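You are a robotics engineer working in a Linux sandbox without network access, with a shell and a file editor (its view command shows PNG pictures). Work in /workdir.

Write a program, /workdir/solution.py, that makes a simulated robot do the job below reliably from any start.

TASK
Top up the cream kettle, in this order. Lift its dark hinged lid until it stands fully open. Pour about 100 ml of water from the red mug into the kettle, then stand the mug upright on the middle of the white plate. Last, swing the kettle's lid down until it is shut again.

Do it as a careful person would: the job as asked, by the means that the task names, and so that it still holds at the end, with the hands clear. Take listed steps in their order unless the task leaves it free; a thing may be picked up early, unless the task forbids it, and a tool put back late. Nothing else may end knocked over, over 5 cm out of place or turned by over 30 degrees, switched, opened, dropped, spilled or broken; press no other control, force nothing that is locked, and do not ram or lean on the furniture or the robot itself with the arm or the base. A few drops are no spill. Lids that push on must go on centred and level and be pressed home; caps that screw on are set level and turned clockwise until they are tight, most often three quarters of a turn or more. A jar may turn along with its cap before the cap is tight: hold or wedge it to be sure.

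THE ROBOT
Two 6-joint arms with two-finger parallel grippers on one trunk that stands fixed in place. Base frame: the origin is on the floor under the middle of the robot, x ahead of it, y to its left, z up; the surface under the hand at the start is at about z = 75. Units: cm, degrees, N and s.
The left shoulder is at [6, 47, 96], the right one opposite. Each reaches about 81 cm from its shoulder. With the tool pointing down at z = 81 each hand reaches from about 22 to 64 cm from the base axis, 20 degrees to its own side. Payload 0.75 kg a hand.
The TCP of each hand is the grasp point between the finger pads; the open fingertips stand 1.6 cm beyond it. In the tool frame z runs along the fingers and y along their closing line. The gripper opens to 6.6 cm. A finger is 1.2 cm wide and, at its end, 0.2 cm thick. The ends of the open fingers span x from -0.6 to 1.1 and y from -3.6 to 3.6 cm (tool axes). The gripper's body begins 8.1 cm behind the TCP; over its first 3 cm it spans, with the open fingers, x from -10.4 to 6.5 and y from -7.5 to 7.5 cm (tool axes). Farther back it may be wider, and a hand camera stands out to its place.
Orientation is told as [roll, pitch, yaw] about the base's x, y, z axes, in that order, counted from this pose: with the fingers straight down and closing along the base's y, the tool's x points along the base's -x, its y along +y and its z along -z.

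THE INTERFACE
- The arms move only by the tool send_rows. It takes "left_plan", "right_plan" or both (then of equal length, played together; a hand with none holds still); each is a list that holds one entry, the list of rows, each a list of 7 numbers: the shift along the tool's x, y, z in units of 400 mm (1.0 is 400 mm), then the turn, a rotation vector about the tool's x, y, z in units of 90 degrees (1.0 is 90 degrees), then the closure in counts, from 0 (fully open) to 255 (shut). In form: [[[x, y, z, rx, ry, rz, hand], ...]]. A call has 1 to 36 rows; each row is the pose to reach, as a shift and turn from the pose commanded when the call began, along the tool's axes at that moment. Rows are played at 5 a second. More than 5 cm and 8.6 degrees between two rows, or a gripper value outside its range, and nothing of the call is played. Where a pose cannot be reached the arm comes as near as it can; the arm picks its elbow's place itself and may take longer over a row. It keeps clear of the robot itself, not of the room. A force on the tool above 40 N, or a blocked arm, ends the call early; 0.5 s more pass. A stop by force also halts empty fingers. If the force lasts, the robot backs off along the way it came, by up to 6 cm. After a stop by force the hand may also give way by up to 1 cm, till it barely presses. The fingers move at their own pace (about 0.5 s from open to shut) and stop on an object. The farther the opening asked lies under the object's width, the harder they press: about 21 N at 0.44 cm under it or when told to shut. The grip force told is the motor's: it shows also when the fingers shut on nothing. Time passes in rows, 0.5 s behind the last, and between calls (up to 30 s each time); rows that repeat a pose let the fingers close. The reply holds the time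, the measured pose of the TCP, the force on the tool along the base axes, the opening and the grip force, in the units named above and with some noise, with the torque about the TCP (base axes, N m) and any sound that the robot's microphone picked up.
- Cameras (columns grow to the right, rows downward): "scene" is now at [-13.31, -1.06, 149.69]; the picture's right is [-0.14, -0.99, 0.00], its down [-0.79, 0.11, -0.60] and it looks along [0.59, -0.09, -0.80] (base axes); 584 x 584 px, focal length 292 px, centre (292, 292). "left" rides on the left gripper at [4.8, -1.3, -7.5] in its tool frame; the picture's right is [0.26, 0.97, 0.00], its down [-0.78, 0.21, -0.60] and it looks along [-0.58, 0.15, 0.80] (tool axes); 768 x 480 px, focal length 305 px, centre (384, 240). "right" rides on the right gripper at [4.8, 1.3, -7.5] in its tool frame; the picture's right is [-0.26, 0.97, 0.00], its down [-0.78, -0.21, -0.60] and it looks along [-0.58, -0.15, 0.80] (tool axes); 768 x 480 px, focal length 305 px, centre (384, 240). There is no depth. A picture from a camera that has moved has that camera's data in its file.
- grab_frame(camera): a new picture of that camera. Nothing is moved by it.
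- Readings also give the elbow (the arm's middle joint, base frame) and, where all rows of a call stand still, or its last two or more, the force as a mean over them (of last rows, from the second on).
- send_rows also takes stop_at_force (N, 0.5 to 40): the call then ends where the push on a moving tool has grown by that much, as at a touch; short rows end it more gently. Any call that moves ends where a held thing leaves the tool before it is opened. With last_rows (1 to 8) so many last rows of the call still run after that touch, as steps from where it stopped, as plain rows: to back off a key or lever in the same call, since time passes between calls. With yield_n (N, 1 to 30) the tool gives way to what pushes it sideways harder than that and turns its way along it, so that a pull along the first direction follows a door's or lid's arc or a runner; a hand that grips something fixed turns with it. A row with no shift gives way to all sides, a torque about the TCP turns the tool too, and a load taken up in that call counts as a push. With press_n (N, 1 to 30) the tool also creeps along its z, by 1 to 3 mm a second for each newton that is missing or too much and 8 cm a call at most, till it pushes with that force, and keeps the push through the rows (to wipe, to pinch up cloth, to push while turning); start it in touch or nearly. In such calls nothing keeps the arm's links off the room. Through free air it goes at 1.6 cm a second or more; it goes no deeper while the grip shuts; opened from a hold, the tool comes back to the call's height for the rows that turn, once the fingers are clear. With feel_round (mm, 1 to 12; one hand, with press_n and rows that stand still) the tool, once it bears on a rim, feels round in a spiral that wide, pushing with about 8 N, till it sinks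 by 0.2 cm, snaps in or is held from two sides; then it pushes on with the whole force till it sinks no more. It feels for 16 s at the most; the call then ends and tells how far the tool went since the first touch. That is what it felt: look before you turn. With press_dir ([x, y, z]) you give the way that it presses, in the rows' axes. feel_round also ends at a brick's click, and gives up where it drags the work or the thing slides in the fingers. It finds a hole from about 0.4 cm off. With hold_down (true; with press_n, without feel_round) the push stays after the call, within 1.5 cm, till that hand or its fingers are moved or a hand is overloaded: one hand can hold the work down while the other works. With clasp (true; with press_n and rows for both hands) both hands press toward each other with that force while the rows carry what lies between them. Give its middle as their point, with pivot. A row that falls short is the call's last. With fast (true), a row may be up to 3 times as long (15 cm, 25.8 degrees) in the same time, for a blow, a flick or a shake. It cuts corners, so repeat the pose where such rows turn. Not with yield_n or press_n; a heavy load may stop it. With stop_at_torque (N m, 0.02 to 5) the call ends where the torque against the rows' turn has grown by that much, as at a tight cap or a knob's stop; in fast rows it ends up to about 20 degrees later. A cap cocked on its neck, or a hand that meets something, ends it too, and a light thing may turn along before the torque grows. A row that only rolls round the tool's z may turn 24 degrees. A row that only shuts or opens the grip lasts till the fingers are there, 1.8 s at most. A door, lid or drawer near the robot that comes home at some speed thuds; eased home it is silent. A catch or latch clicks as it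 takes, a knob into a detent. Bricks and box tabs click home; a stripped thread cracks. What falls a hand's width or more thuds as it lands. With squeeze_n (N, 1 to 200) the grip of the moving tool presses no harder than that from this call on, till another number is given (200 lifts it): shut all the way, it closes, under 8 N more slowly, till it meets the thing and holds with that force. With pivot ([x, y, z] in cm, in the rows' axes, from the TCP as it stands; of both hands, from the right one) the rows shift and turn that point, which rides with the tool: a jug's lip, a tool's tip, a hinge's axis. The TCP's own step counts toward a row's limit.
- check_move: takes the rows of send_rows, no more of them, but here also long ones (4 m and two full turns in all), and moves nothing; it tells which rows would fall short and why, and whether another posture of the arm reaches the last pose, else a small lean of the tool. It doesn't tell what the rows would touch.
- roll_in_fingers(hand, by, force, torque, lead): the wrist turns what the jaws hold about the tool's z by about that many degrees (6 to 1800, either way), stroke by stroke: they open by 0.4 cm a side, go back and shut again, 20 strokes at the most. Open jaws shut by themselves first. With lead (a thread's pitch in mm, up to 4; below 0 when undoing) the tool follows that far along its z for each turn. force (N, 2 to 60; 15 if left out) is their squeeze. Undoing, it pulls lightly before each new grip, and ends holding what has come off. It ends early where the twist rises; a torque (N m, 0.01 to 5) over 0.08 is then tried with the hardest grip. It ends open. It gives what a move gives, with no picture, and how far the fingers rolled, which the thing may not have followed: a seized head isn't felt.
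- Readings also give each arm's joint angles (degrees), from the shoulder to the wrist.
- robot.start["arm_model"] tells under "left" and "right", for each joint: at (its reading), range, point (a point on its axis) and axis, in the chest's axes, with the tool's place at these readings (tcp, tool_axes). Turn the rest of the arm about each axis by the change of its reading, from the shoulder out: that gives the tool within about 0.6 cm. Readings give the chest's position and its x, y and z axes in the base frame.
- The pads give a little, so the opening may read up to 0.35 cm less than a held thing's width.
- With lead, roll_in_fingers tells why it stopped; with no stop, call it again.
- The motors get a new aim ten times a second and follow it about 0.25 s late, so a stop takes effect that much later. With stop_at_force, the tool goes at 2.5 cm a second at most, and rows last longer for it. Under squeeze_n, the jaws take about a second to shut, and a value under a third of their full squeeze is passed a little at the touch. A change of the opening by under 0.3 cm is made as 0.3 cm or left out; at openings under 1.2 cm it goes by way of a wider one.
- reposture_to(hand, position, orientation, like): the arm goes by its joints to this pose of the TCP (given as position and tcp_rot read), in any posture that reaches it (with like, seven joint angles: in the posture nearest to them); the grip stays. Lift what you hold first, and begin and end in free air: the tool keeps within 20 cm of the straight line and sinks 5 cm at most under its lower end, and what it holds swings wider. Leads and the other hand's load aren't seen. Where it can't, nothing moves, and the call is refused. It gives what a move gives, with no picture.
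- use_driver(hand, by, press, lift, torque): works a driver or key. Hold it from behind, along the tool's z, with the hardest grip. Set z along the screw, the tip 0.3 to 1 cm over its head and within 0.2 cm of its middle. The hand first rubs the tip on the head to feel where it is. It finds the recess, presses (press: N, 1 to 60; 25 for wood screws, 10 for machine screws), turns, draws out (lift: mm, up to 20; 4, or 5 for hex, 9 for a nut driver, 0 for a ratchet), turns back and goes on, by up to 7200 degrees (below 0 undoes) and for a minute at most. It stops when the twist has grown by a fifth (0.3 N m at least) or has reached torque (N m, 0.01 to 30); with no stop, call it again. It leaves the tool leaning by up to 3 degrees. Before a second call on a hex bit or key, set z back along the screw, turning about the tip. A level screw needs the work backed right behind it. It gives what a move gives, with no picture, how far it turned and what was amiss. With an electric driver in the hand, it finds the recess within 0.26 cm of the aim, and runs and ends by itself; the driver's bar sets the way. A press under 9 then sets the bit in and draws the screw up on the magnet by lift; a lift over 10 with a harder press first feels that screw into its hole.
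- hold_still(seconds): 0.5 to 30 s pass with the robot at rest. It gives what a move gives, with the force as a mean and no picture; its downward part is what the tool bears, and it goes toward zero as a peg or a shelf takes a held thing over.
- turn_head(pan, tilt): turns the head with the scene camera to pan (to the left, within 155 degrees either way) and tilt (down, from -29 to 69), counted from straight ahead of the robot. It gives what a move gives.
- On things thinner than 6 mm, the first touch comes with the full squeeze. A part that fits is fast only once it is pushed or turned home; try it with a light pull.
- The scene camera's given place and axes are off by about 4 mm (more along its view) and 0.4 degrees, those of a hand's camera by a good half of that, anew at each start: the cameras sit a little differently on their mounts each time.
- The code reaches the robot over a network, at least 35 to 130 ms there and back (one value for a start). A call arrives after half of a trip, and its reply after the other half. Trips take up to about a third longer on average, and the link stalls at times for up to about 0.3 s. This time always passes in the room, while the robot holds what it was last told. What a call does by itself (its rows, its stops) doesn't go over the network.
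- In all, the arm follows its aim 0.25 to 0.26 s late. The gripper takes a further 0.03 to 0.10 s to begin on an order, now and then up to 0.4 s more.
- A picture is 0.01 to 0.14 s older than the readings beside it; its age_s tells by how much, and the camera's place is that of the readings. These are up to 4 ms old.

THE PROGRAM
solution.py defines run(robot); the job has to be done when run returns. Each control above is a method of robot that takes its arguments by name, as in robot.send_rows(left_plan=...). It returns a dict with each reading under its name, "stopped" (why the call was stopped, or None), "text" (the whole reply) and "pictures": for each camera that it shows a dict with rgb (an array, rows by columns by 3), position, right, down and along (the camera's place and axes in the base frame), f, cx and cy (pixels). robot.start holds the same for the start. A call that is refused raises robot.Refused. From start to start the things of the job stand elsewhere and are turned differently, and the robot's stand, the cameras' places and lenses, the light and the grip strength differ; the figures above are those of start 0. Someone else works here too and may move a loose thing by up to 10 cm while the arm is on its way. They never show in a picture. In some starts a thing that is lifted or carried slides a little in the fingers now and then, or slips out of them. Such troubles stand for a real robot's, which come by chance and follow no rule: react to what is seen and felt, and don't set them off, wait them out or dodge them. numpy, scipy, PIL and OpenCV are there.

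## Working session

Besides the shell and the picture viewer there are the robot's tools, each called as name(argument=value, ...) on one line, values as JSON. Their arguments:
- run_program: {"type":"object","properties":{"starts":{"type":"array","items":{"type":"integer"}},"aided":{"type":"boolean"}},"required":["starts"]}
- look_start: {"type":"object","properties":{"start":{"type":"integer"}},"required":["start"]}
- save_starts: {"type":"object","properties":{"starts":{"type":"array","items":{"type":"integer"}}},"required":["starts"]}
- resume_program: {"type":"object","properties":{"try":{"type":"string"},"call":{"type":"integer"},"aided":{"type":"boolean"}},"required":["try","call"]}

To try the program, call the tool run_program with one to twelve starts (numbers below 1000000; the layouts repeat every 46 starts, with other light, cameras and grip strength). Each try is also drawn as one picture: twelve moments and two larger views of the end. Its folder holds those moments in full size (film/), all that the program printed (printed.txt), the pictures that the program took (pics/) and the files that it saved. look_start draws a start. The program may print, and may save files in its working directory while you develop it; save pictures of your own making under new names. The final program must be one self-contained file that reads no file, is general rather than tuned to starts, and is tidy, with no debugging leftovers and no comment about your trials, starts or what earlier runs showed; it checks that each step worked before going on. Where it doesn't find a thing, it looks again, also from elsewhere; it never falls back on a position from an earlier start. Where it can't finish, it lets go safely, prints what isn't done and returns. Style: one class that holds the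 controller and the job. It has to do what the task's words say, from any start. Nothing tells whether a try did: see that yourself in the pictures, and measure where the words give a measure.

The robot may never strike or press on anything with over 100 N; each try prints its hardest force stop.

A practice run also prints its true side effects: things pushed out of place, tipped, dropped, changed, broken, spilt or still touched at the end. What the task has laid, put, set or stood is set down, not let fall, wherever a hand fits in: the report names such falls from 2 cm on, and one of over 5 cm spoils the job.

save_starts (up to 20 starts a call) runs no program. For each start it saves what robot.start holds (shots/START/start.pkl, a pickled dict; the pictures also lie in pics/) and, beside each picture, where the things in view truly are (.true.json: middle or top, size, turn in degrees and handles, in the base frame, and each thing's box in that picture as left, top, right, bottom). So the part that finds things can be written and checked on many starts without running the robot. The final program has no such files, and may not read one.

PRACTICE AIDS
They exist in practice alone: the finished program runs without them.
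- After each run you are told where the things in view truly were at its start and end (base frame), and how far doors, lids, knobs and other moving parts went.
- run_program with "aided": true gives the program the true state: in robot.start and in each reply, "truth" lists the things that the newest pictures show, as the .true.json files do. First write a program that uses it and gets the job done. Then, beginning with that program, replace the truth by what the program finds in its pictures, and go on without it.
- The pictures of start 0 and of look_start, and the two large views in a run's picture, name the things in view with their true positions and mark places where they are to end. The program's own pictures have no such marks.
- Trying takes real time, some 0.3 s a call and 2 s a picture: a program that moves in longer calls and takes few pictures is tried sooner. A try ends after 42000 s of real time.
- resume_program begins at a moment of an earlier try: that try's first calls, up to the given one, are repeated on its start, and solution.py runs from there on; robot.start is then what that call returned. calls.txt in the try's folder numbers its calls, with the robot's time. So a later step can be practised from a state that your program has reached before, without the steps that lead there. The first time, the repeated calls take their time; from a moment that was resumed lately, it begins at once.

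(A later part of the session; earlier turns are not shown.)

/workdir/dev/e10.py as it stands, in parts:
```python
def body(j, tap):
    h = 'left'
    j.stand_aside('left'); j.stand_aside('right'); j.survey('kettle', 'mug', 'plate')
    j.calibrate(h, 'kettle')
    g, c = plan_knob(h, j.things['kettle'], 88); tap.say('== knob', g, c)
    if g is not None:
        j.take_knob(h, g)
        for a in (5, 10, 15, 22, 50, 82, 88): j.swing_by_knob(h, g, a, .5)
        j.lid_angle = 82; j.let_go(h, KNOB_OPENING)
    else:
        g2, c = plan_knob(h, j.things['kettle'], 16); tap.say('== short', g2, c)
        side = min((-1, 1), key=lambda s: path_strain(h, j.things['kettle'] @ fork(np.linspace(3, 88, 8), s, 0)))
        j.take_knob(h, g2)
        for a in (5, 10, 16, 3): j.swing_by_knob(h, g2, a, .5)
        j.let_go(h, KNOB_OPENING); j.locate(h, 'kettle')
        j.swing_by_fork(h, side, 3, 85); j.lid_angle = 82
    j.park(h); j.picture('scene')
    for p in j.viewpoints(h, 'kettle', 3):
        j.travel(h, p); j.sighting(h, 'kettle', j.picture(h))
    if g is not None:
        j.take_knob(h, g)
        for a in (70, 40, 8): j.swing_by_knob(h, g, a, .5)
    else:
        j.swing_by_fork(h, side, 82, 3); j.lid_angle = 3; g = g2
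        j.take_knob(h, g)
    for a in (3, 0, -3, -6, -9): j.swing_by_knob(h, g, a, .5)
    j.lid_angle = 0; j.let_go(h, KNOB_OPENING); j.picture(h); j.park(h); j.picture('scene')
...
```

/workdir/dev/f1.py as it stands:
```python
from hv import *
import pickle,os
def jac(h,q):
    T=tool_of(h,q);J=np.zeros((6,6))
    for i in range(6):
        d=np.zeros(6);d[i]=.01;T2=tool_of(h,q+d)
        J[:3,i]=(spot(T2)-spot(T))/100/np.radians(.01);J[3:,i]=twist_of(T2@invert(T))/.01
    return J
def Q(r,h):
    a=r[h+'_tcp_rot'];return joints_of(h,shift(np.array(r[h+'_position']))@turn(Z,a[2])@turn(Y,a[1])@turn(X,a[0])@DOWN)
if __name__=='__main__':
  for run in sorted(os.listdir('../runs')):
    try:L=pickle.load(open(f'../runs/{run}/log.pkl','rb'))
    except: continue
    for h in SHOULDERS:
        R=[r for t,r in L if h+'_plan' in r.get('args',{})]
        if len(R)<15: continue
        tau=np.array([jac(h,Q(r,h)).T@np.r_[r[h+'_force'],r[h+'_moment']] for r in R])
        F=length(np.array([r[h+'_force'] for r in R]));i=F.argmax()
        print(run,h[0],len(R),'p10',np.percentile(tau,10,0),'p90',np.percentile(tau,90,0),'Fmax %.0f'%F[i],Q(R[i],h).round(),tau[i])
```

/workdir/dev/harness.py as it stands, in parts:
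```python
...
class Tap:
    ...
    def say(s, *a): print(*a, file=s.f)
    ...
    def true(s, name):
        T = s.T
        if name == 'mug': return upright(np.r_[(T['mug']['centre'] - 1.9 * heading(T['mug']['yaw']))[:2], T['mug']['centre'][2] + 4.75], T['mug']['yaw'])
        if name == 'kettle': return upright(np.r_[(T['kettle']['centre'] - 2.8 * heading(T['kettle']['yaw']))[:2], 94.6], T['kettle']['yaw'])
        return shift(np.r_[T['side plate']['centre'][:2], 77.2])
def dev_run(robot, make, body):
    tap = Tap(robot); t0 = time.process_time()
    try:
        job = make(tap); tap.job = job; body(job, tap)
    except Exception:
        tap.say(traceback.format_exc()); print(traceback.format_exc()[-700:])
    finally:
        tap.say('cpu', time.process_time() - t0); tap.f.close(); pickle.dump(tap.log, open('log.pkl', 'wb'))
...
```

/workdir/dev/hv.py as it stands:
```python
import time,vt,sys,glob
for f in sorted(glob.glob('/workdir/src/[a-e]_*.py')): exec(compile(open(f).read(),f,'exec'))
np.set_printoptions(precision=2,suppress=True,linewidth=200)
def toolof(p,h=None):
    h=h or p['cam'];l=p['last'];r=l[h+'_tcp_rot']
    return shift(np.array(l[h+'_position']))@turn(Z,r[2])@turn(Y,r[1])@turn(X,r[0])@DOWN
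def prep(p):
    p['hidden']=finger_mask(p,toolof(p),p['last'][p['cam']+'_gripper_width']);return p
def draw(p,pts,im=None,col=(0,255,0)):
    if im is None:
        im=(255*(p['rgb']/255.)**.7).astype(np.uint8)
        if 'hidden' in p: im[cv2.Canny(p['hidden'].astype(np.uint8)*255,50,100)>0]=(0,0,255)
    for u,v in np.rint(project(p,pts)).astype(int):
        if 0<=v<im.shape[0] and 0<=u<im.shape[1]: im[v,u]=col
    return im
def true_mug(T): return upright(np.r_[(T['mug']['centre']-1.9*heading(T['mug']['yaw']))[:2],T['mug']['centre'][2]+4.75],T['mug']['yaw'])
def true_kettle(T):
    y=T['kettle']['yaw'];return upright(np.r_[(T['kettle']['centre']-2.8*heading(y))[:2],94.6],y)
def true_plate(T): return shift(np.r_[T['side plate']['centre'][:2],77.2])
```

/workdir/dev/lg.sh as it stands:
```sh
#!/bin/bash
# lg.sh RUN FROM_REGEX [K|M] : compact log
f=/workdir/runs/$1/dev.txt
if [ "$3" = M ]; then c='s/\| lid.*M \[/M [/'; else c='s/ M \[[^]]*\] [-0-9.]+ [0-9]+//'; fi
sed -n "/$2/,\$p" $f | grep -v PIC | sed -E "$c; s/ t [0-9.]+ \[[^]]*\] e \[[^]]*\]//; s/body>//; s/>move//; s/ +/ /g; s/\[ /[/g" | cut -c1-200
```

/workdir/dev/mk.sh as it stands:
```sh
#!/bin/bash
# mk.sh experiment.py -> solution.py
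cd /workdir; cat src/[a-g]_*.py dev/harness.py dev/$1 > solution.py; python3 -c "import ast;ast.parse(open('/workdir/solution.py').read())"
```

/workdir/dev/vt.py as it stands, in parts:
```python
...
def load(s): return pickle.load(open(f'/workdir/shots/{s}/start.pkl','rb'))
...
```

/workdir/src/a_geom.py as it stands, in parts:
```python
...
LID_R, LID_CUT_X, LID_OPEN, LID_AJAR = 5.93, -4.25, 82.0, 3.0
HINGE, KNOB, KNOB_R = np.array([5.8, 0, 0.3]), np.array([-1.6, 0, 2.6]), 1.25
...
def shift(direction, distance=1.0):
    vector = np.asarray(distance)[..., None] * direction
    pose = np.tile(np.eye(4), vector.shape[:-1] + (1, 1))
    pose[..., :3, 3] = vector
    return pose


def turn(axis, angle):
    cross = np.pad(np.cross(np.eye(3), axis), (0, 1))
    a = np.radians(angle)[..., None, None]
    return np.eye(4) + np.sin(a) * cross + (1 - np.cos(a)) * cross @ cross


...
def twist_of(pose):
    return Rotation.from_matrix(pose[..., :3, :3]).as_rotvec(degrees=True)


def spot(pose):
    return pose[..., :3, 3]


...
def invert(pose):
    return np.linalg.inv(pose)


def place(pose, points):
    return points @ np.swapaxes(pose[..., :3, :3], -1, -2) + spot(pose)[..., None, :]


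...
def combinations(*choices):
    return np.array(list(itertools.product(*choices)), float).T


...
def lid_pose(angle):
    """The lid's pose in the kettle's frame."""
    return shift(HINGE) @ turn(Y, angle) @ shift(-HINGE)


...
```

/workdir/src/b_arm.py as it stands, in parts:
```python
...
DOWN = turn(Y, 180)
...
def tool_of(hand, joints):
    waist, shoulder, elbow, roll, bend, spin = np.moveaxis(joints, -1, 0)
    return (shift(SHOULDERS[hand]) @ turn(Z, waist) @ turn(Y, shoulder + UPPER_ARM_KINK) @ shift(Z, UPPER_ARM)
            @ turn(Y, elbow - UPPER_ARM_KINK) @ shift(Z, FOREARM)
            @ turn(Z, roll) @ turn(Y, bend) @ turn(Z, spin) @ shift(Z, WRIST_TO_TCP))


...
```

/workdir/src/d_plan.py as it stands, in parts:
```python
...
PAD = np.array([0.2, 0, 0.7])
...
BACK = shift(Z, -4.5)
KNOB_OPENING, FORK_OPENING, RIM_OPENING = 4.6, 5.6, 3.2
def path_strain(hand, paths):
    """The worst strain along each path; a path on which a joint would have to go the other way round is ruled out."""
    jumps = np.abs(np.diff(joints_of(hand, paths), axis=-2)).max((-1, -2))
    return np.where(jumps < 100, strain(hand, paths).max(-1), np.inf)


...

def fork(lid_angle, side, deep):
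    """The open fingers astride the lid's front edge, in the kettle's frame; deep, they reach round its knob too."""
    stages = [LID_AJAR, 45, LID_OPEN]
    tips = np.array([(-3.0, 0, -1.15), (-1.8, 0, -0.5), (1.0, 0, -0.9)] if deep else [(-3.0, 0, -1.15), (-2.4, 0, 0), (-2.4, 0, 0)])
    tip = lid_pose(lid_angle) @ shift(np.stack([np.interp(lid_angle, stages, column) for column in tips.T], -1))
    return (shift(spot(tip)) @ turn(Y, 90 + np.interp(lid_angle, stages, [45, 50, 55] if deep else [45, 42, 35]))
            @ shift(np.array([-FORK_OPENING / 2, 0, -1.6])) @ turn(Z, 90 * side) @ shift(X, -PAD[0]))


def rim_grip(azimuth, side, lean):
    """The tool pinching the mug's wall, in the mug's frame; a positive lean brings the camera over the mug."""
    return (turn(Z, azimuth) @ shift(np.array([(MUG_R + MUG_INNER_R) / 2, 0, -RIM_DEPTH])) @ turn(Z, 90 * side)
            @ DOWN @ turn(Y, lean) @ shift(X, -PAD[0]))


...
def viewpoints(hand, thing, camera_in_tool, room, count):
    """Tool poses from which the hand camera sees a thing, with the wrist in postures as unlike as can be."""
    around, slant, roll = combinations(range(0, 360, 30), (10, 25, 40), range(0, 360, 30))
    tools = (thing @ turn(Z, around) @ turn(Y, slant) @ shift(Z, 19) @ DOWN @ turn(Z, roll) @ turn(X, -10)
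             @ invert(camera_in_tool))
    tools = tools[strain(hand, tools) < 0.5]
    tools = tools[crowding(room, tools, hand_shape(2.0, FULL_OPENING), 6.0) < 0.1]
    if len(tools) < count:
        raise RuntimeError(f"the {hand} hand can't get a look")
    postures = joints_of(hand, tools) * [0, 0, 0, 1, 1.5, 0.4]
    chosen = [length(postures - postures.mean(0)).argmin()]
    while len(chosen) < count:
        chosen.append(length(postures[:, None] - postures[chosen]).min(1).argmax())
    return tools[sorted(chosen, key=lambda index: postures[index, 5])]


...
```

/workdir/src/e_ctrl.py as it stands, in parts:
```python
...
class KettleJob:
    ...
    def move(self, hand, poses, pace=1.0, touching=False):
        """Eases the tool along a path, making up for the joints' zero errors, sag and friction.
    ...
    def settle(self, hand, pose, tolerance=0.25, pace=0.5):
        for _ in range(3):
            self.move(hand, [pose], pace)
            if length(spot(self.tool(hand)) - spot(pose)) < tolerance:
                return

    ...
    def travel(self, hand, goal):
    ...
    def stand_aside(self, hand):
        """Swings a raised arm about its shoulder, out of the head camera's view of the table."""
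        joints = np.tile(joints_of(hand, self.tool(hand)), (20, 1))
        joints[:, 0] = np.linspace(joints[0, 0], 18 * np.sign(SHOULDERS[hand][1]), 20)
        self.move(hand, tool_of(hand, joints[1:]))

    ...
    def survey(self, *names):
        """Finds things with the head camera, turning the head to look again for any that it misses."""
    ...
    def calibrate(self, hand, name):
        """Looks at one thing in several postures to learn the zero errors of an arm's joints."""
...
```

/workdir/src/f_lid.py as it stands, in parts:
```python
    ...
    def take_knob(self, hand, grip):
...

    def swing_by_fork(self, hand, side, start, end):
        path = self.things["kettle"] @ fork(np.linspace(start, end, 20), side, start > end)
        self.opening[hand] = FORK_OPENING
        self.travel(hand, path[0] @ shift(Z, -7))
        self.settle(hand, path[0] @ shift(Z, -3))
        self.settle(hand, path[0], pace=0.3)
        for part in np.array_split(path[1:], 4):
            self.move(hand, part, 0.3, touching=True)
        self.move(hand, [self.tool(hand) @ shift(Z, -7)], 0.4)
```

```bash
cd /workdir
python3 - <<'E'
p='src/d_plan.py';s=open(p).read()
a=s.index("def fork(");b=s.index("def rim_grip")
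s=s[:a]+'''def fork_path(side, shutting):
    """The open fingers astride the lid's front edge, in the kettle's frame: the lower one goes in at the spout.

    Each stage gives the lid's angle, the lower fingertip's x and z in the lid's frame, and the fingers' slope. To
    shut the lid the fork sits deeper, so that the upper finger draws it over.
    """
    gap = [(LID_AJAR, -8.5, 4.3, 55), (LID_AJAR, -5.4, 0.4, 55), (LID_AJAR, -3.7, -1.2, 55), (14, -2.2, -1.5, 50)]
    if shutting:
        stages = (gap + [(45, -1.6, -0.5, 50), (LID_OPEN, 1.0, -0.9, 55), (LID_OPEN, -6.5, -2.2, 55)])[::-1]
    else:
        stages = gap + [(45, -1.6, 0, 42), (LID_OPEN + 2, -2.0, 0, 35), (LID_OPEN, -5.0, -3.5, 35)]
    angle, x, z, slope = ndimage.zoom(np.array(stages, float), ((6 * len(stages) - 5) / len(stages), 1), order=1).T
    tips = spot(lid_pose(angle) @ shift(X, x) @ shift(Z, z))
    return (shift(tips) @ turn(Y, 90 + slope) @ shift(np.array([-FORK_OPENING / 2, 0, -1.6])) @ turn(Z, 90 * side)
            @ shift(X, -PAD[0]))


'''+s[b:]
s=s.replace("(10, 25, 40), range(0, 360, 30))","(10, 25, 40, 55), range(0, 360, 30))")
open(p,'w').write(s)
p='src/f_lid.py';s=open(p).read()
a=s.index("    def swing_by_fork")
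s=s[:a]+'''    def swing_by_fork(self, hand, side, shutting):
        path = self.things["kettle"] @ fork_path(side, shutting)
        self.opening[hand] = FORK_OPENING
        self.travel(hand, path[0])
        self.settle(hand, path[6])
        for stage in path[7:].reshape(-1, 6, 4, 4):
            self.move(hand, stage, 0.35, touching=True)

'''
open(p,'w').write(s)
p='dev/e10.py';s=open(p).read()
s=s.replace("fork(np.linspace(3, 88, 8), s, 0)","fork_path(s, 1)").replace("side, 3, 85)","side, False)").replace("side, 82, 3)","side, True)").replace("(5, 10, 16, 3)","(10, 16, 22, 30, 3)").replace("['kettle'], 16)","['kettle'], 30)").replace("(5, 10, 15, 22, 50, 82, 88)","(10, 16, 22, 30, 50, 86)").replace("(3, 0, -3, -6, -9)","(0, -4, -8)")
open(p,'w').write(s)
E
dev/mk.sh e10.py
```

```text
(no output)
```

run_program(starts=[1,4,33], aided=true)

```text
start 1: the program ran to its end; ended at 208 s after 79 calls; force stops 0; side effects: none; picture: runs/015_start1/film.png
truly, at the start (base frame, cm): kettle lid middle [44.7, 11.1, 94.9], turned to -0.0 degrees (shut 0.0, open 82.0); mug middle [33.0, -14.5, 79.7], turned -7.0 degrees; kettle middle [47.1, 9.6, 84.8], turned -31.0 degrees; side plate middle [33.6, -40.1, 76.1], turned -79.0 degrees; kettle switch middle [44.3, 0.1, 77.2], turned to -0.0 degrees (shut 0.0, open 14.0)
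truly, at the end (base frame, cm): kettle lid middle [44.6, 11.3, 95.2], turned to 2.9 degrees (shut 0.0, open 82.0); mug middle [33.0, -14.5, 79.7], turned -7.0 degrees; kettle middle [47.0, 9.9, 84.8], turned -28.0 degrees; side plate middle [33.6, -40.1, 76.1], turned -79.0 degrees; teaspoon middle [35.0, 60.0, 75.7], turned -90.0 degrees; dial middle [55.0, 69.5, 79.8], turned to 0.0 degrees (shut 0.0, open 355.0); kitchen timer middle [55.0, 69.5, 76.7], turned -75.0 degrees; lid middle [57.0, 32.0, 85.3], turned -80.0 degrees; choc spread jar middle [57.0, 32.0, 80.5], turned -80.0 degrees
truly, parts that move: kettle lid turns from 0 (shut) to 82 (open) degrees: -0 at the start, -0 to 82 on the way, 2.9 at the end; kettle switch turns from 0 (shut) to 14 (open) degrees: -0 at the start, -0 to -0 on the way, 0 at the end; dial turns from 0 (shut) to 355 (open) degrees: 0 at the start, 0 to 0 on the way, 0 at the end; kitchen scale tare button slides from 0 (shut) to 2 (open) mm: -0 at the start, -0 to -0 on the way, -0 at the end

start 4: the program ran to its end; ended at 87 s after 33 calls; force stops 0; side effects: none; picture: runs/015_start4/film.png
truly, at the start (base frame, cm): kettle lid middle [60.3, 23.7, 94.9], turned to -0.0 degrees (shut 0.0, open 82.0); mug middle [39.9, -8.9, 79.7], turned -147.0 degrees; kettle middle [60.6, 26.5, 84.8], turned 84.0 degrees; side plate middle [36.4, -31.3, 76.1], turned 162.0 degrees
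truly, at the end (base frame, cm): kettle lid middle [62.1, 25.8, 94.9], turned to -0.0 degrees (shut 0.0, open 82.0); mug middle [39.9, -8.9, 79.7], turned -147.0 degrees; kettle middle [62.8, 28.5, 84.8], turned 77.0 degrees; side plate middle [36.4, -31.3, 76.1], turned 162.0 degrees; lid middle [62.0, 47.0, 85.3], turned -80.0 degrees; kettle switch middle [72.8, 28.6, 77.2], turned to 0.0 degrees (shut 0.0, open 14.0); salt drum lid middle [86.5, 35.5, 92.8], turned -65.0 degrees; choc spread jar middle [62.0, 47.0, 80.5], turned -80.0 degrees; mug middle [78.9, 21.3, 79.8], turned -20.0 degrees; salt drum middle [86.5, 35.5, 84.0], turned -65.0 degrees; chocolate-smeared mug middle [94.5, 15.8, 79.8], turned -39.0 degrees
truly, parts that move: kettle lid turns from 0 (shut) to 82 (open) degrees: -0 at the start, -0 to 0.1 on the way, -0 at the end; kitchen scale tare button slides from 0 (shut) to 2 (open) mm: -0 at the start, -0 to -0 on the way, -0 at the end; kettle switch turns from 0 (shut) to 14 (open) degrees: -0 at the start, -0 to -0 on the way, 0 at the end
^^^^^^^^^^^^^
  File "solution.py", line 871, in swing_by_knob
    self.move(hand, self.things["kettle"] @ knob_grip(np.linspace(self.lid_angle, angle, 20)[1:], *grip), pace, touching=True)
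    ~~~~~~~~~^^^^^^^^^^^^^^^^^^^^^^^^^^^^^^^^^^^^^^^^^^^^^^^^^^^^^^^^^^^^^^^^^^^^^^^^^^^^^^^^^^^^^^^^^^^^^^^^^^^^^^^^^^^^^^^^^
  File "solution.py", line 711, in move
    self.send(hand, commands)
    ~~~~~~~~~^^^^^^^^^^^^^^^^
  File "solution.py", line 678, in send
    raise RuntimeError(f"the {hand} arm was stopped: {self.readings['stopped'] or 'out of reach'}")
RuntimeError: the left arm was stopped: stopped in row 9 (left hand): the held thing left the tool; the commanded pose is now the measured one

start 33: the program ran to its end; ended at 207 s after 85 calls; force stops 0; side effects: none; picture: runs/015_start33/film.png
truly, at the start (base frame, cm): kettle lid middle [47.9, 14.3, 94.9], turned to -0.0 degrees (shut 0.0, open 82.0); mug middle [29.4, -14.2, 79.7], turned 45.0 degrees; kettle middle [48.5, 11.5, 84.8], turned -77.0 degrees; side plate middle [28.8, -37.5, 76.1], turned 15.0 degrees; teaspoon middle [30.0, 65.0, 75.7], turned -90.0 degrees; kettle switch middle [39.6, 7.0, 77.2], turned to -0.0 degrees (shut 0.0, open 14.0); dial middle [50.0, 74.5, 79.8], turned to 0.0 degrees (shut 0.0, open 355.0)
truly, at the end (base frame, cm): kettle lid middle [47.9, 14.7, 94.9], turned to -0.0 degrees (shut 0.0, open 82.0); mug middle [29.4, -14.2, 79.7], turned 45.0 degrees; kettle middle [48.5, 12.0, 84.8], turned -77.0 degrees; side plate middle [28.8, -37.5, 76.1], turned 15.0 degrees; lid middle [52.0, 37.0, 85.3], turned -80.0 degrees; teaspoon middle [30.0, 65.0, 75.7], turned -90.0 degrees; dial middle [50.0, 74.5, 79.8], turned to 0.0 degrees (shut 0.0, open 355.0); choc spread jar middle [52.0, 37.0, 80.5], turned -80.0 degrees; kitchen timer middle [50.0, 74.5, 76.7], turned -75.0 degrees; kitchen scale middle [64.0, 56.0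, 75.9], turned -86.0 degrees; baking tray middle [65.0, -66.5, 75.9], turned 0.0 degrees
truly, parts that move: kettle lid turns from 0 (shut) to 82 (open) degrees: -0 at the start, -0 to 0.1 on the way, -0 at the end; kettle switch turns from 0 (shut) to 14 (open) degrees: -0 at the start, -0 to -0 on the way, 0 at the end; dial turns from 0 (shut) to 355 (open) degrees: 0 at the start, 0 to 0 on the way, 0 at the end; kitchen scale tare button slides from 0 (shut) to 2 (open) mm: -0 at the start, -0 to -0 on the way, -0 at the end
```

```bash
cd /workdir; for s in 1 4 33; do dev/lg.sh 015_start$s CAL | grep -vE "travel|take_knob>settle|let_go l" | sed -E 's/swing_by_//; s/ l F \[[-0-9]+ [-0-9]+/ [/; s/ w [0-9.]+ \|//'; done
```

```text
 CAL left [-0.29 0.04 0.1 0.26 0.03 2.13] [-0.32 -0.14 -0.15]
== knob None inf
== short [150. 40. 40.] 0.9387417924238346
 sight kettle [-0.54 0.03 0.24] [-0.1 -0.2 1.3] share 0.85
25 take_knob>pinch>grip [ 2] lid -0.0 K [47.1,9.6,84.8] -30.0 0 
26 knob [ -11] lid 0.2 K [47.0,9.6,84.8] -30.0 0 
27 knob [ -6] lid 9.8 K [47.0,9.7,84.8] -30.0 0 
28 knob [ -8] lid 16.1 K [47.0,9.7,84.8] -30.0 0 
29 knob [ -7] lid 24.8 K [47.1,9.7,84.8] -30.0 0 
30 knob [ 0] lid 2.6 K [47.1,9.7,84.8] -30.0 0 
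31 let_go>grip [ 0] lid 2.9 K [47.0,9.7,84.8] -30.0 0 
 sight kettle [-0.5 0.08 0.26] [-0.1 -0.3 0.9] share 0.80
36 fork>settle [ -3] lid 2.9 K [47.0,9.7,84.8] -30.0 0 
37 fork>settle [ -6] lid 2.9 K [47.0,9.7,84.8] -30.0 0 
38 fork>settle [ -8] lid 2.9 K [47.0,9.7,84.8] -30.0 0 
39 fork [ -1] lid 2.9 K [47.0,9.7,84.8] -30.0 0 
40 fork [ -1] lid 14.7 K [47.0,9.7,84.8] -30.0 0 
41 fork [ -4] lid 46.6 K [47.0,9.7,84.8] -30.0 0 
42 fork [ -4] lid 82.0 K [47.1,9.6,84.8] -30.0 0 
43 fork [ 2] lid 81.8 K [47.0,9.7,84.8] -30.0 0 
 sight kettle None share 0.05
 sight kettle None share 0.12
 sight kettle None share 0.09
59 fork>settle [ 7] lid 81.8 K [47.0,9.7,84.8] -30.0 0 
60 fork>settle [ -6] lid 81.8 K [47.0,9.7,84.8] -30.0 0 
61 fork>settle [ -6] lid 81.8 K [47.0,9.7,84.8] -30.0 0 
62 fork [ 3] lid 44.5 K [47.0,9.7,84.8] -30.0 0 
63 fork [ 2] lid 13.3 K [47.0,9.7,84.8] -30.0 0 
64 fork [ -3] lid 2.9 K [47.0,9.7,84.8] -30.0 0 
65 fork [ -1] lid 2.8 K [47.0,9.7,84.8] -30.0 0 
66 fork [ 2] lid 2.8 K [47.0,9.7,84.8] -30.0 0 
 sight kettle [-0.54 0.04 0.25] [-0.1 -0.2 1.2] share 0.84
71 take_knob>pinch>grip [ 0] lid 2.8 K [47.0,9.7,84.8] -29.0 0 
72 knob [ 2] lid 2.4 K [47.0,9.7,84.8] -29.0 0 
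73 knob [ 2] lid 2.0 K [47.0,9.8,84.8] -29.0 0 
74 knob [ 3] lid 1.8 K [47.0,9.9,84.8] -28.0 0 
75 let_go>grip [ 0] lid 2.9 K [47.0,9.9,84.8] -28.0 0 
cpu 6.516306925
 CAL left [0.08 0.02 0.18 -0.65 0.91 0.41] [-0.07 -0.18 0.04]
== knob [40. 30. 10.] 0.31847823318266305
 sight kettle [-0.55 -0.47 -0. ] [0.1 0. -0.5] share 0.96
27 take_knob>pinch>grip [ -1] lid 0.0 K [60.6,26.4,84.8] 84.0 0 
28 knob [ -10] lid 0.1 K [60.4,26.5,85.0] 82.0 3 
29 knob [ -12] lid 0.1 K [60.2,25.5,85.4] 82.0 10 
30 knob [ -3] lid 0.1 K [60.2,25.4,85.4] 82.0 9 
31 knob [ -4] lid 0.1 K [60.3,25.8,85.4] 82.0 11 
32 knob [ -16] lid 0.1 K [61.8,29.0,85.9] 77.0 8 
33 knob [ 2] lid -0.0 K [62.8,28.5,84.8] 77.0 0 {'stopped': 'stopped in row 9 (left hand): the held thing left the tool; the commanded pose is now the measured one', 'stopped i
Traceback (most recent call last):
 File "solution.py", line 932, in dev_run
 job = make(tap); tap.job = job; body(job, tap)
 ~~~~^^^^^^^^^^
 File "solution.py", line 964, in body
 for a in (10, 16, 22, 30, 50, 86): j.knob(h, g, a, .5)
 ~~~~~~~~~~~~~~~^^^^^^^^^^^^^
 File "solution.py", line 871, in knob
 self.move(hand, self.things["kettle"] @ knob_grip(np.linspace(self.lid_angle, angle, 20)[1:], *grip), pace, touching=True)
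 ~~~~~~~~~^^^^^^^^^^^^^^^^^^^^^^^^^^^^^^^^^^^^^^^^^^^^^^^^^^^^^^^^^^^^^^^^^^^^^^^^^^^^^^^^^^^^^^^^^^^^^^^^^^^^^^^^^^^^^^^^^
 File "solution.py", line 711, in move
 self.send(hand, commands)
 ~~~~~~~~~^^^^^^^^^^^^^^^^
 File "solution.py", line 678, in send
 raise RuntimeError(f"the {hand} arm was stopped: {self.readings['stopped'] or 'out of reach'}")
RuntimeError: the left arm was stopped: stopped in row 9 (left hand): the held thing left the tool; the commanded pose is now the measured one

cpu 4.589960058
 CAL left [0.72 0.04 0. -0.36 1.25 -0.54] [-0.05 0.07 -0.07]
== knob None inf
== short [240. 40. 30.] 0.5617823653033268
 sight kettle [-0.18 0.62 0.09] [-0.1 -0.1 -0.8] share 0.82
25 take_knob>pinch>grip [ -1] lid 0.1 K [48.5,11.7,84.8] -78.0 0 
26 knob [ -9] lid 0.1 K [48.5,11.7,84.9] -77.0 1 
27 knob [ -9] lid 0.1 K [48.6,11.6,84.9] -77.0 2 
28 knob [ -13] lid 0.1 K [48.6,11.3,85.0] -77.0 3 
29 knob [ -16] lid 0.1 K [48.6,10.9,85.1] -79.0 5 
30 knob [ 5] lid -0.0 K [48.6,11.8,84.8] -77.0 1 
31 let_go>grip [ 3] lid -0.0 K [48.5,11.8,84.8] -77.0 0 
 sight kettle [-0.23 0.47 -0.09] [-0.2 -0.2 1.1] share 0.84
37 fork>settle [ 6] lid -0.0 K [48.5,11.8,84.8] -77.0 0 
38 fork>settle [ -8] lid -0.0 K [48.5,11.8,84.8] -77.0 0 
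39 fork>settle [ 1] lid -0.0 K [48.5,11.8,84.8] -77.0 0 
40 fork [ -1] lid -0.0 K [48.5,11.8,84.8] -77.0 0 
41 fork [ 2] lid 0.0 K [48.7,11.5,85.0] -77.0 2 
42 fork [ -4] lid -0.0 K [48.6,11.8,84.8] -77.0 0 
43 fork [ -2] lid -0.0 K [48.6,11.8,84.8] -77.0 0 
44 fork [ 2] lid -0.0 K [48.6,11.8,84.8] -77.0 0 
 sight kettle None share 0.12
 sight kettle None share 0.18
 sight kettle None share 0.10
59 fork>settle [ 7] lid -0.0 K [48.6,11.8,84.8] -77.0 0 
60 fork>settle [ 1] lid -0.0 K [48.6,11.8,84.8] -77.0 0 
61 fork>settle [ -8] lid -0.0 K [48.6,11.8,84.8] -77.0 0 
62 fork [ 3] lid -0.0 K [48.6,11.8,84.8] -77.0 0 
63 fork [ 24] lid -0.0 K [48.6,11.8,84.8] -77.0 0 
64 fork [ 23] lid -0.0 K [48.6,11.9,84.9] -77.0 0 
65 fork [ 17] lid -0.0 K [48.3,12.7,85.7] -77.0 5 
66 fork [ -10] lid -0.0 K [48.5,12.0,84.8] -77.0 0 
 sight kettle [-0.1 0.41 -0.1 ] [-0.2 -0.2 1.3] share 0.89
74 take_knob>pinch>grip [ 0] lid 0.0 K [48.5,12.0,84.8] -77.0 0 
75 knob [ 3] lid -0.0 K [48.5,12.0,84.8] -77.0 0 
76 knob [ 4] lid -0.0 K [48.5,12.0,84.8] -77.0 0 
77 knob [ 6] lid -0.0 K [48.5,12.0,84.8] -77.0 0 
78 let_go>grip [ 0] lid -0.0 K [48.5,12.0,84.8] -77.0 0 
cpu 6.7219799380000005
```

```bash
cd /workdir/dev; cat > k3.py <<'E'
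from f1 import *
run=sys.argv[1];L=pickle.load(open(f'../runs/{run}/log.pkl','rb'));h='left';K0=None
for i in range(int(sys.argv[2]),min(len(L),int(sys.argv[3])+1)):
    t,r=L[i]
    if h+'_position' not in r: continue
    j=r['job'];K=j['things']['kettle'];T=invert(K)@tool_of(h,Q(r,h)+j['offsets'][h]);A=invert(K)@j['aimed'][h]
    tr={x['name']:x for x in r['truth']}
    if K0 is None:K0=true_kettle(tr);print(tr['kettle lid'],tr['kettle']) if len(sys.argv)>4 else 0
    print(i,'pad',place(T,PAD[None])[0].round(1),'err',(spot(T)-spot(A)).round(1),twist_of(T@invert(A)).round(1),'F',(r[h+'_force']@K[:3,:3]).round(),'M',(r[h+'_moment']@K[:3,:3]),'w',r[h+'_gripper_width'],round(r[h+'_grip_force']),'lid',tr['kettle lid']['now'],place(invert(K0),np.array([tr['kettle lid']['centre']]))[0].round(1),tr['kettle']['tilt'],r.get('heard') or '')
E
python3 k3.py 015_start4 27 33 1| sed -E 's/ +/ /g'; python3 k3.py 015_start33 25 30| sed -E 's/ +/ /g';python3 k3.py 015_start1 25 28| sed -E 's/ +/ /g'; python3 k3.py 015_start1 71 75| sed -E 's/ +/ /g'
```

```text
{'name': 'kettle lid', 'centre': [60.2, 23.7, 94.9], 'handles': [[60.0, 22.0, 97.3]], 'moves': 'turns', 'axis': [-0.99, 0.11, -0.01], 'pivot': [60.9, 29.4, 94.9], 'now': 0.0, 'shut_open': [0.0, 82.0]} {'name': 'kettle', 'centre': [60.6, 26.4, 84.8], 'size': [21.9, 15.6, 19.6], 'yaw': 84.0, 'tilt': 0, 'foot_top_z': [75.0, 94.7], 'handles': [[61.6, 35.7, 86.3]]}
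27 pad [-1.3 0.1 2.4] err [ 0.3 0.1 -0.2] [0.4 0.2 0. ] F [ -4. -16. -1.] M [-0.5 -0.09 0.07] w 2.3 22 lid 0.0 [0.1 0.1 0.3] 0 
28 pad [-0.5 0.4 3. ] err [ 0.6 0.3 -0.9] [ 1.1 -0.8 -0.5] F [ -0. -4. -10.] M [-0.42 -0.26 0.22] w 2.3 21 lid 0.1 [0.6 0.4 0.7] 3 
29 pad [-0.2 0.5 3.6] err [ 0.5 0.5 -0.9] [ 1.3 -0.8 -0.8] F [ 1. 18. -12.] M [-0.41 -0.33 0.17] w 2.3 22 lid 0.1 [0.7 0.6 1.2] 10 
30 pad [-0.2 0.4 3.7] err [-0. 0.4 -1.5] [ 1.7 -0.5 -0.6] F [-2. 7. -3.] M [-0.42 -0.32 0.28] w 2.27 21 lid 0.1 [0.6 0.5 1.2] 9 
31 pad [0.6 0.4 3.9] err [ 0. 0.4 -2.1] [ 2.4 -0.6 -0.4] F [-2. 5. -4.] M [-0.19 -0.33 0.28] w 2.24 20 lid 0.1 [1.3 0.5 1.3] 11 
32 pad [3.1 0.2 4.4] err [ 0.3 0.2 -3. ] [ 3.4 -1.2 -0.2] F [ -3. 32. -16.] M [-0.01 -0.29 0.38] w 2.05 21 lid 0.1 [4. 0.1 1.6] 8 
33 pad [ 5.1 -0. 7.6] err [-2.5 -0. -0.1] [ -0.3 -15.8 2.5] F [ 1. -8. 2.] M [ 0.03 -0.08 0.08] w 0.0 17 lid -0.0 [ 2.4 -1.6 0.3] 0 
25 pad [-1.6 -0.2 2.3] err [-0. -0.2 -0.3] [-0.4 0.4 0. ] F [ 8. 4. -1.] M [-0.02 -0.35 -0.3 ] w 2.28 33 lid 0.1 [ 0. -0. 0.3] 0 
26 pad [-1.4 -0.3 2.6] err [-0.3 -0.3 -1.3] [-1.5 1.1 0.4] F [-18. -10. -9.] M [ 0.05 -0.48 -0.07] w 2.25 32 lid 0.1 [ 0.1 -0. 0.4] 1 
27 pad [-1. -0.2 2.8] err [-0.3 -0.1 -1.7] [-1.1 2.3 0.1] F [-20. -11. -9.] M [ 0.06 -0.47 -0.17] w 2.22 31 lid 0.1 [0.5 0.1 0.5] 2 
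28 pad [-0.5 -0.3 3.1] err [-0.3 -0.3 -2.1] [-1.6 2.5 0.2] F [-22. -10. -13.] M [-0.08 -0.5 -0.14] w 2.19 30 lid 0.1 [ 1. -0. 0.6] 3 
29 pad [ 0.4 -0.4 3.4] err [-0.1 -0.4 -2.5] [-1.9 2.9 -0.3] F [-26. -11. -16.] M [-0.04 -0.43 -0.13] w 2.16 29 lid 0.1 [ 1.8 -0.1 0.9] 5 
30 pad [-1.6 -0.1 2.7] err [-0.2 -0.1 -0.3] [ 0.5 1.7 -0.7] F [13. 4. 5.] M [0.07 0.68 0.27] w 2.28 32 lid -0.0 [-0. 0.2 0.3] 1 
25 pad [-1.5 0.2 2.5] err [ 0.1 0.2 -0.1] [0.1 0.3 0.2] F [-12. 4. 2.] M [-0.04 0.25 -0.06] w 2.3 25 lid -0.0 [-0. 0.1 0.3] 0 
26 pad [-1.5 0.2 2.6] err [-0.4 0.2 -1.2] [ 0.4 1.7 -0.3] F [-19. 0. -11.] M [ 0.01 -0.46 0.12] w 2.27 24 lid 0.2 [-0. 0.1 0.3] 0 
27 pad [-1. 0.2 3.8] err [-0.3 0.2 -0.7] [-0.2 1.3 0.5] F [-22. 2. -6.] M [-0.11 -0.2 0.14] w 2.27 24 lid 9.8 [-0. 0.1 1.3] 0 
28 pad [-0.5 0.2 4.6] err [-0.3 0.2 -0.6] [-0.1 1.1 0.5] F [-23. 2. -8.] M [-0.38 -0.2 0.1 ] w 2.27 25 lid 16.1 [0.1 0.1 1.9] 0 
71 pad [-1.4 0.2 2.9] err [ 0.1 0.2 -0.1] [-0.2 0. 0.6] F [-13. 1. -0.] M [ 0.11 -0.41 0.29] w 2.3 25 lid 2.8 [0. 0.1 0.6] 0 
72 pad [-1.4 0.2 2.8] err [0.2 0.2 0.2] [-0.8 -0.1 0.6] F [20. 1. 2.] M [-0.14 0.46 -0.28] w 2.3 25 lid 2.4 [-0. 0.1 0.5] 0 
73 pad [-1.5 0.3 2.8] err [0.2 0.3 0.7] [-1. -0.8 0.9] F [20. -0. 2.] M [-0.18 0.38 -0.19] w 2.3 25 lid 2.0 [-0. 0.1 0.5] 0 
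74 pad [-1.6 0.3 2.7] err [0.3 0.3 1.1] [-0.9 -1.2 1.1] F [21. 1. 3.] M [-0.16 0.41 -0.25] w 2.27 25 lid 1.8 [-0.1 0.2 0.5] 0 
75 pad [-1.6 0.4 2.7] err [0.3 0.3 1.1] [-0.8 -1.3 1. ] F [-0. -1. 0.] M [ 0.16 -0.16 0.02] w 4.58 0 lid 2.9 [-0.1 0.2 0.6] 0 
```

```bash
cd /workdir
cat > dev/e12.py <<'E'
def body(j, tap):
    h = 'left'
    j.stand_aside('left'); j.stand_aside('right'); j.survey('kettle', 'mug', 'plate')
    j.calibrate(h, 'kettle'); K0 = tap.true('kettle')
    def G(sw, lean, roll, up, rot): return shift(KNOB) @ shift(Z, up) @ turn(Y, rot) @ turn(Z, sw) @ DOWN @ turn(Y, lean) @ turn(X, roll) @ shift(-PAD)
    def st():
        c = place(invert(K0), np.array([tap.T['kettle lid']['centre']]))[0]; K = j.things['kettle'][:3, :3]
        return ' | L%.0f t%d x%.1f z%.1f F%.0f M%.2f' % (tap.T['kettle lid']['now'], tap.T['kettle']['tilt'], c[0], c[2] - .3, j.readings['left_force'][2], (j.readings['left_moment'] @ K)[1])
    C = combinations(range(0, 360, 10), range(-60, 61, 10), (0,))
    P = j.things['kettle'] @ G(*C[..., None], np.array([0, 0, 3.]), np.array([0, 0, 30.])); P[:, 0] = P[:, 0] @ BACK
    c = path_strain(h, P) + 8 * np.cos(np.radians(C[0])) ** 2 + (C[1] / 60) ** 2; i = c.argmin(); g = C[:, i]; tap.say('== grip', g, c[i].round(1))
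    j.take_knob(h, (g[0], g[1], g[1]))
    for name, steps in (('pull', [(u, 0) for u in (1, 1.5, 2, 2.5, 3, 3.5, 4)]), ('couple', [(0, 10), (.5, 15), (1, 20), (1.5, 24), (2, 28), (2.5, 32), (3, 36)])):
        o = '== ' + name
        for up, rot in steps:
            j.move(h, [j.things['kettle'] @ G(*g, up, rot)], .5, touching=True); o += st()
            if tap.T['kettle lid']['now'] > 2.5: tap.say(o, 'OPEN', j.readings['left_grip_force']); return
            if tap.T['kettle lid']['centre'][2] > 96.5: break
        tap.say(o); j.move(h, [j.things['kettle'] @ G(*g, 0, 0)], .3, touching=True)
def run(robot): dev_run(robot, Dev, body)
E
dev/mk.sh e12.py
```

```text
(no output)
```

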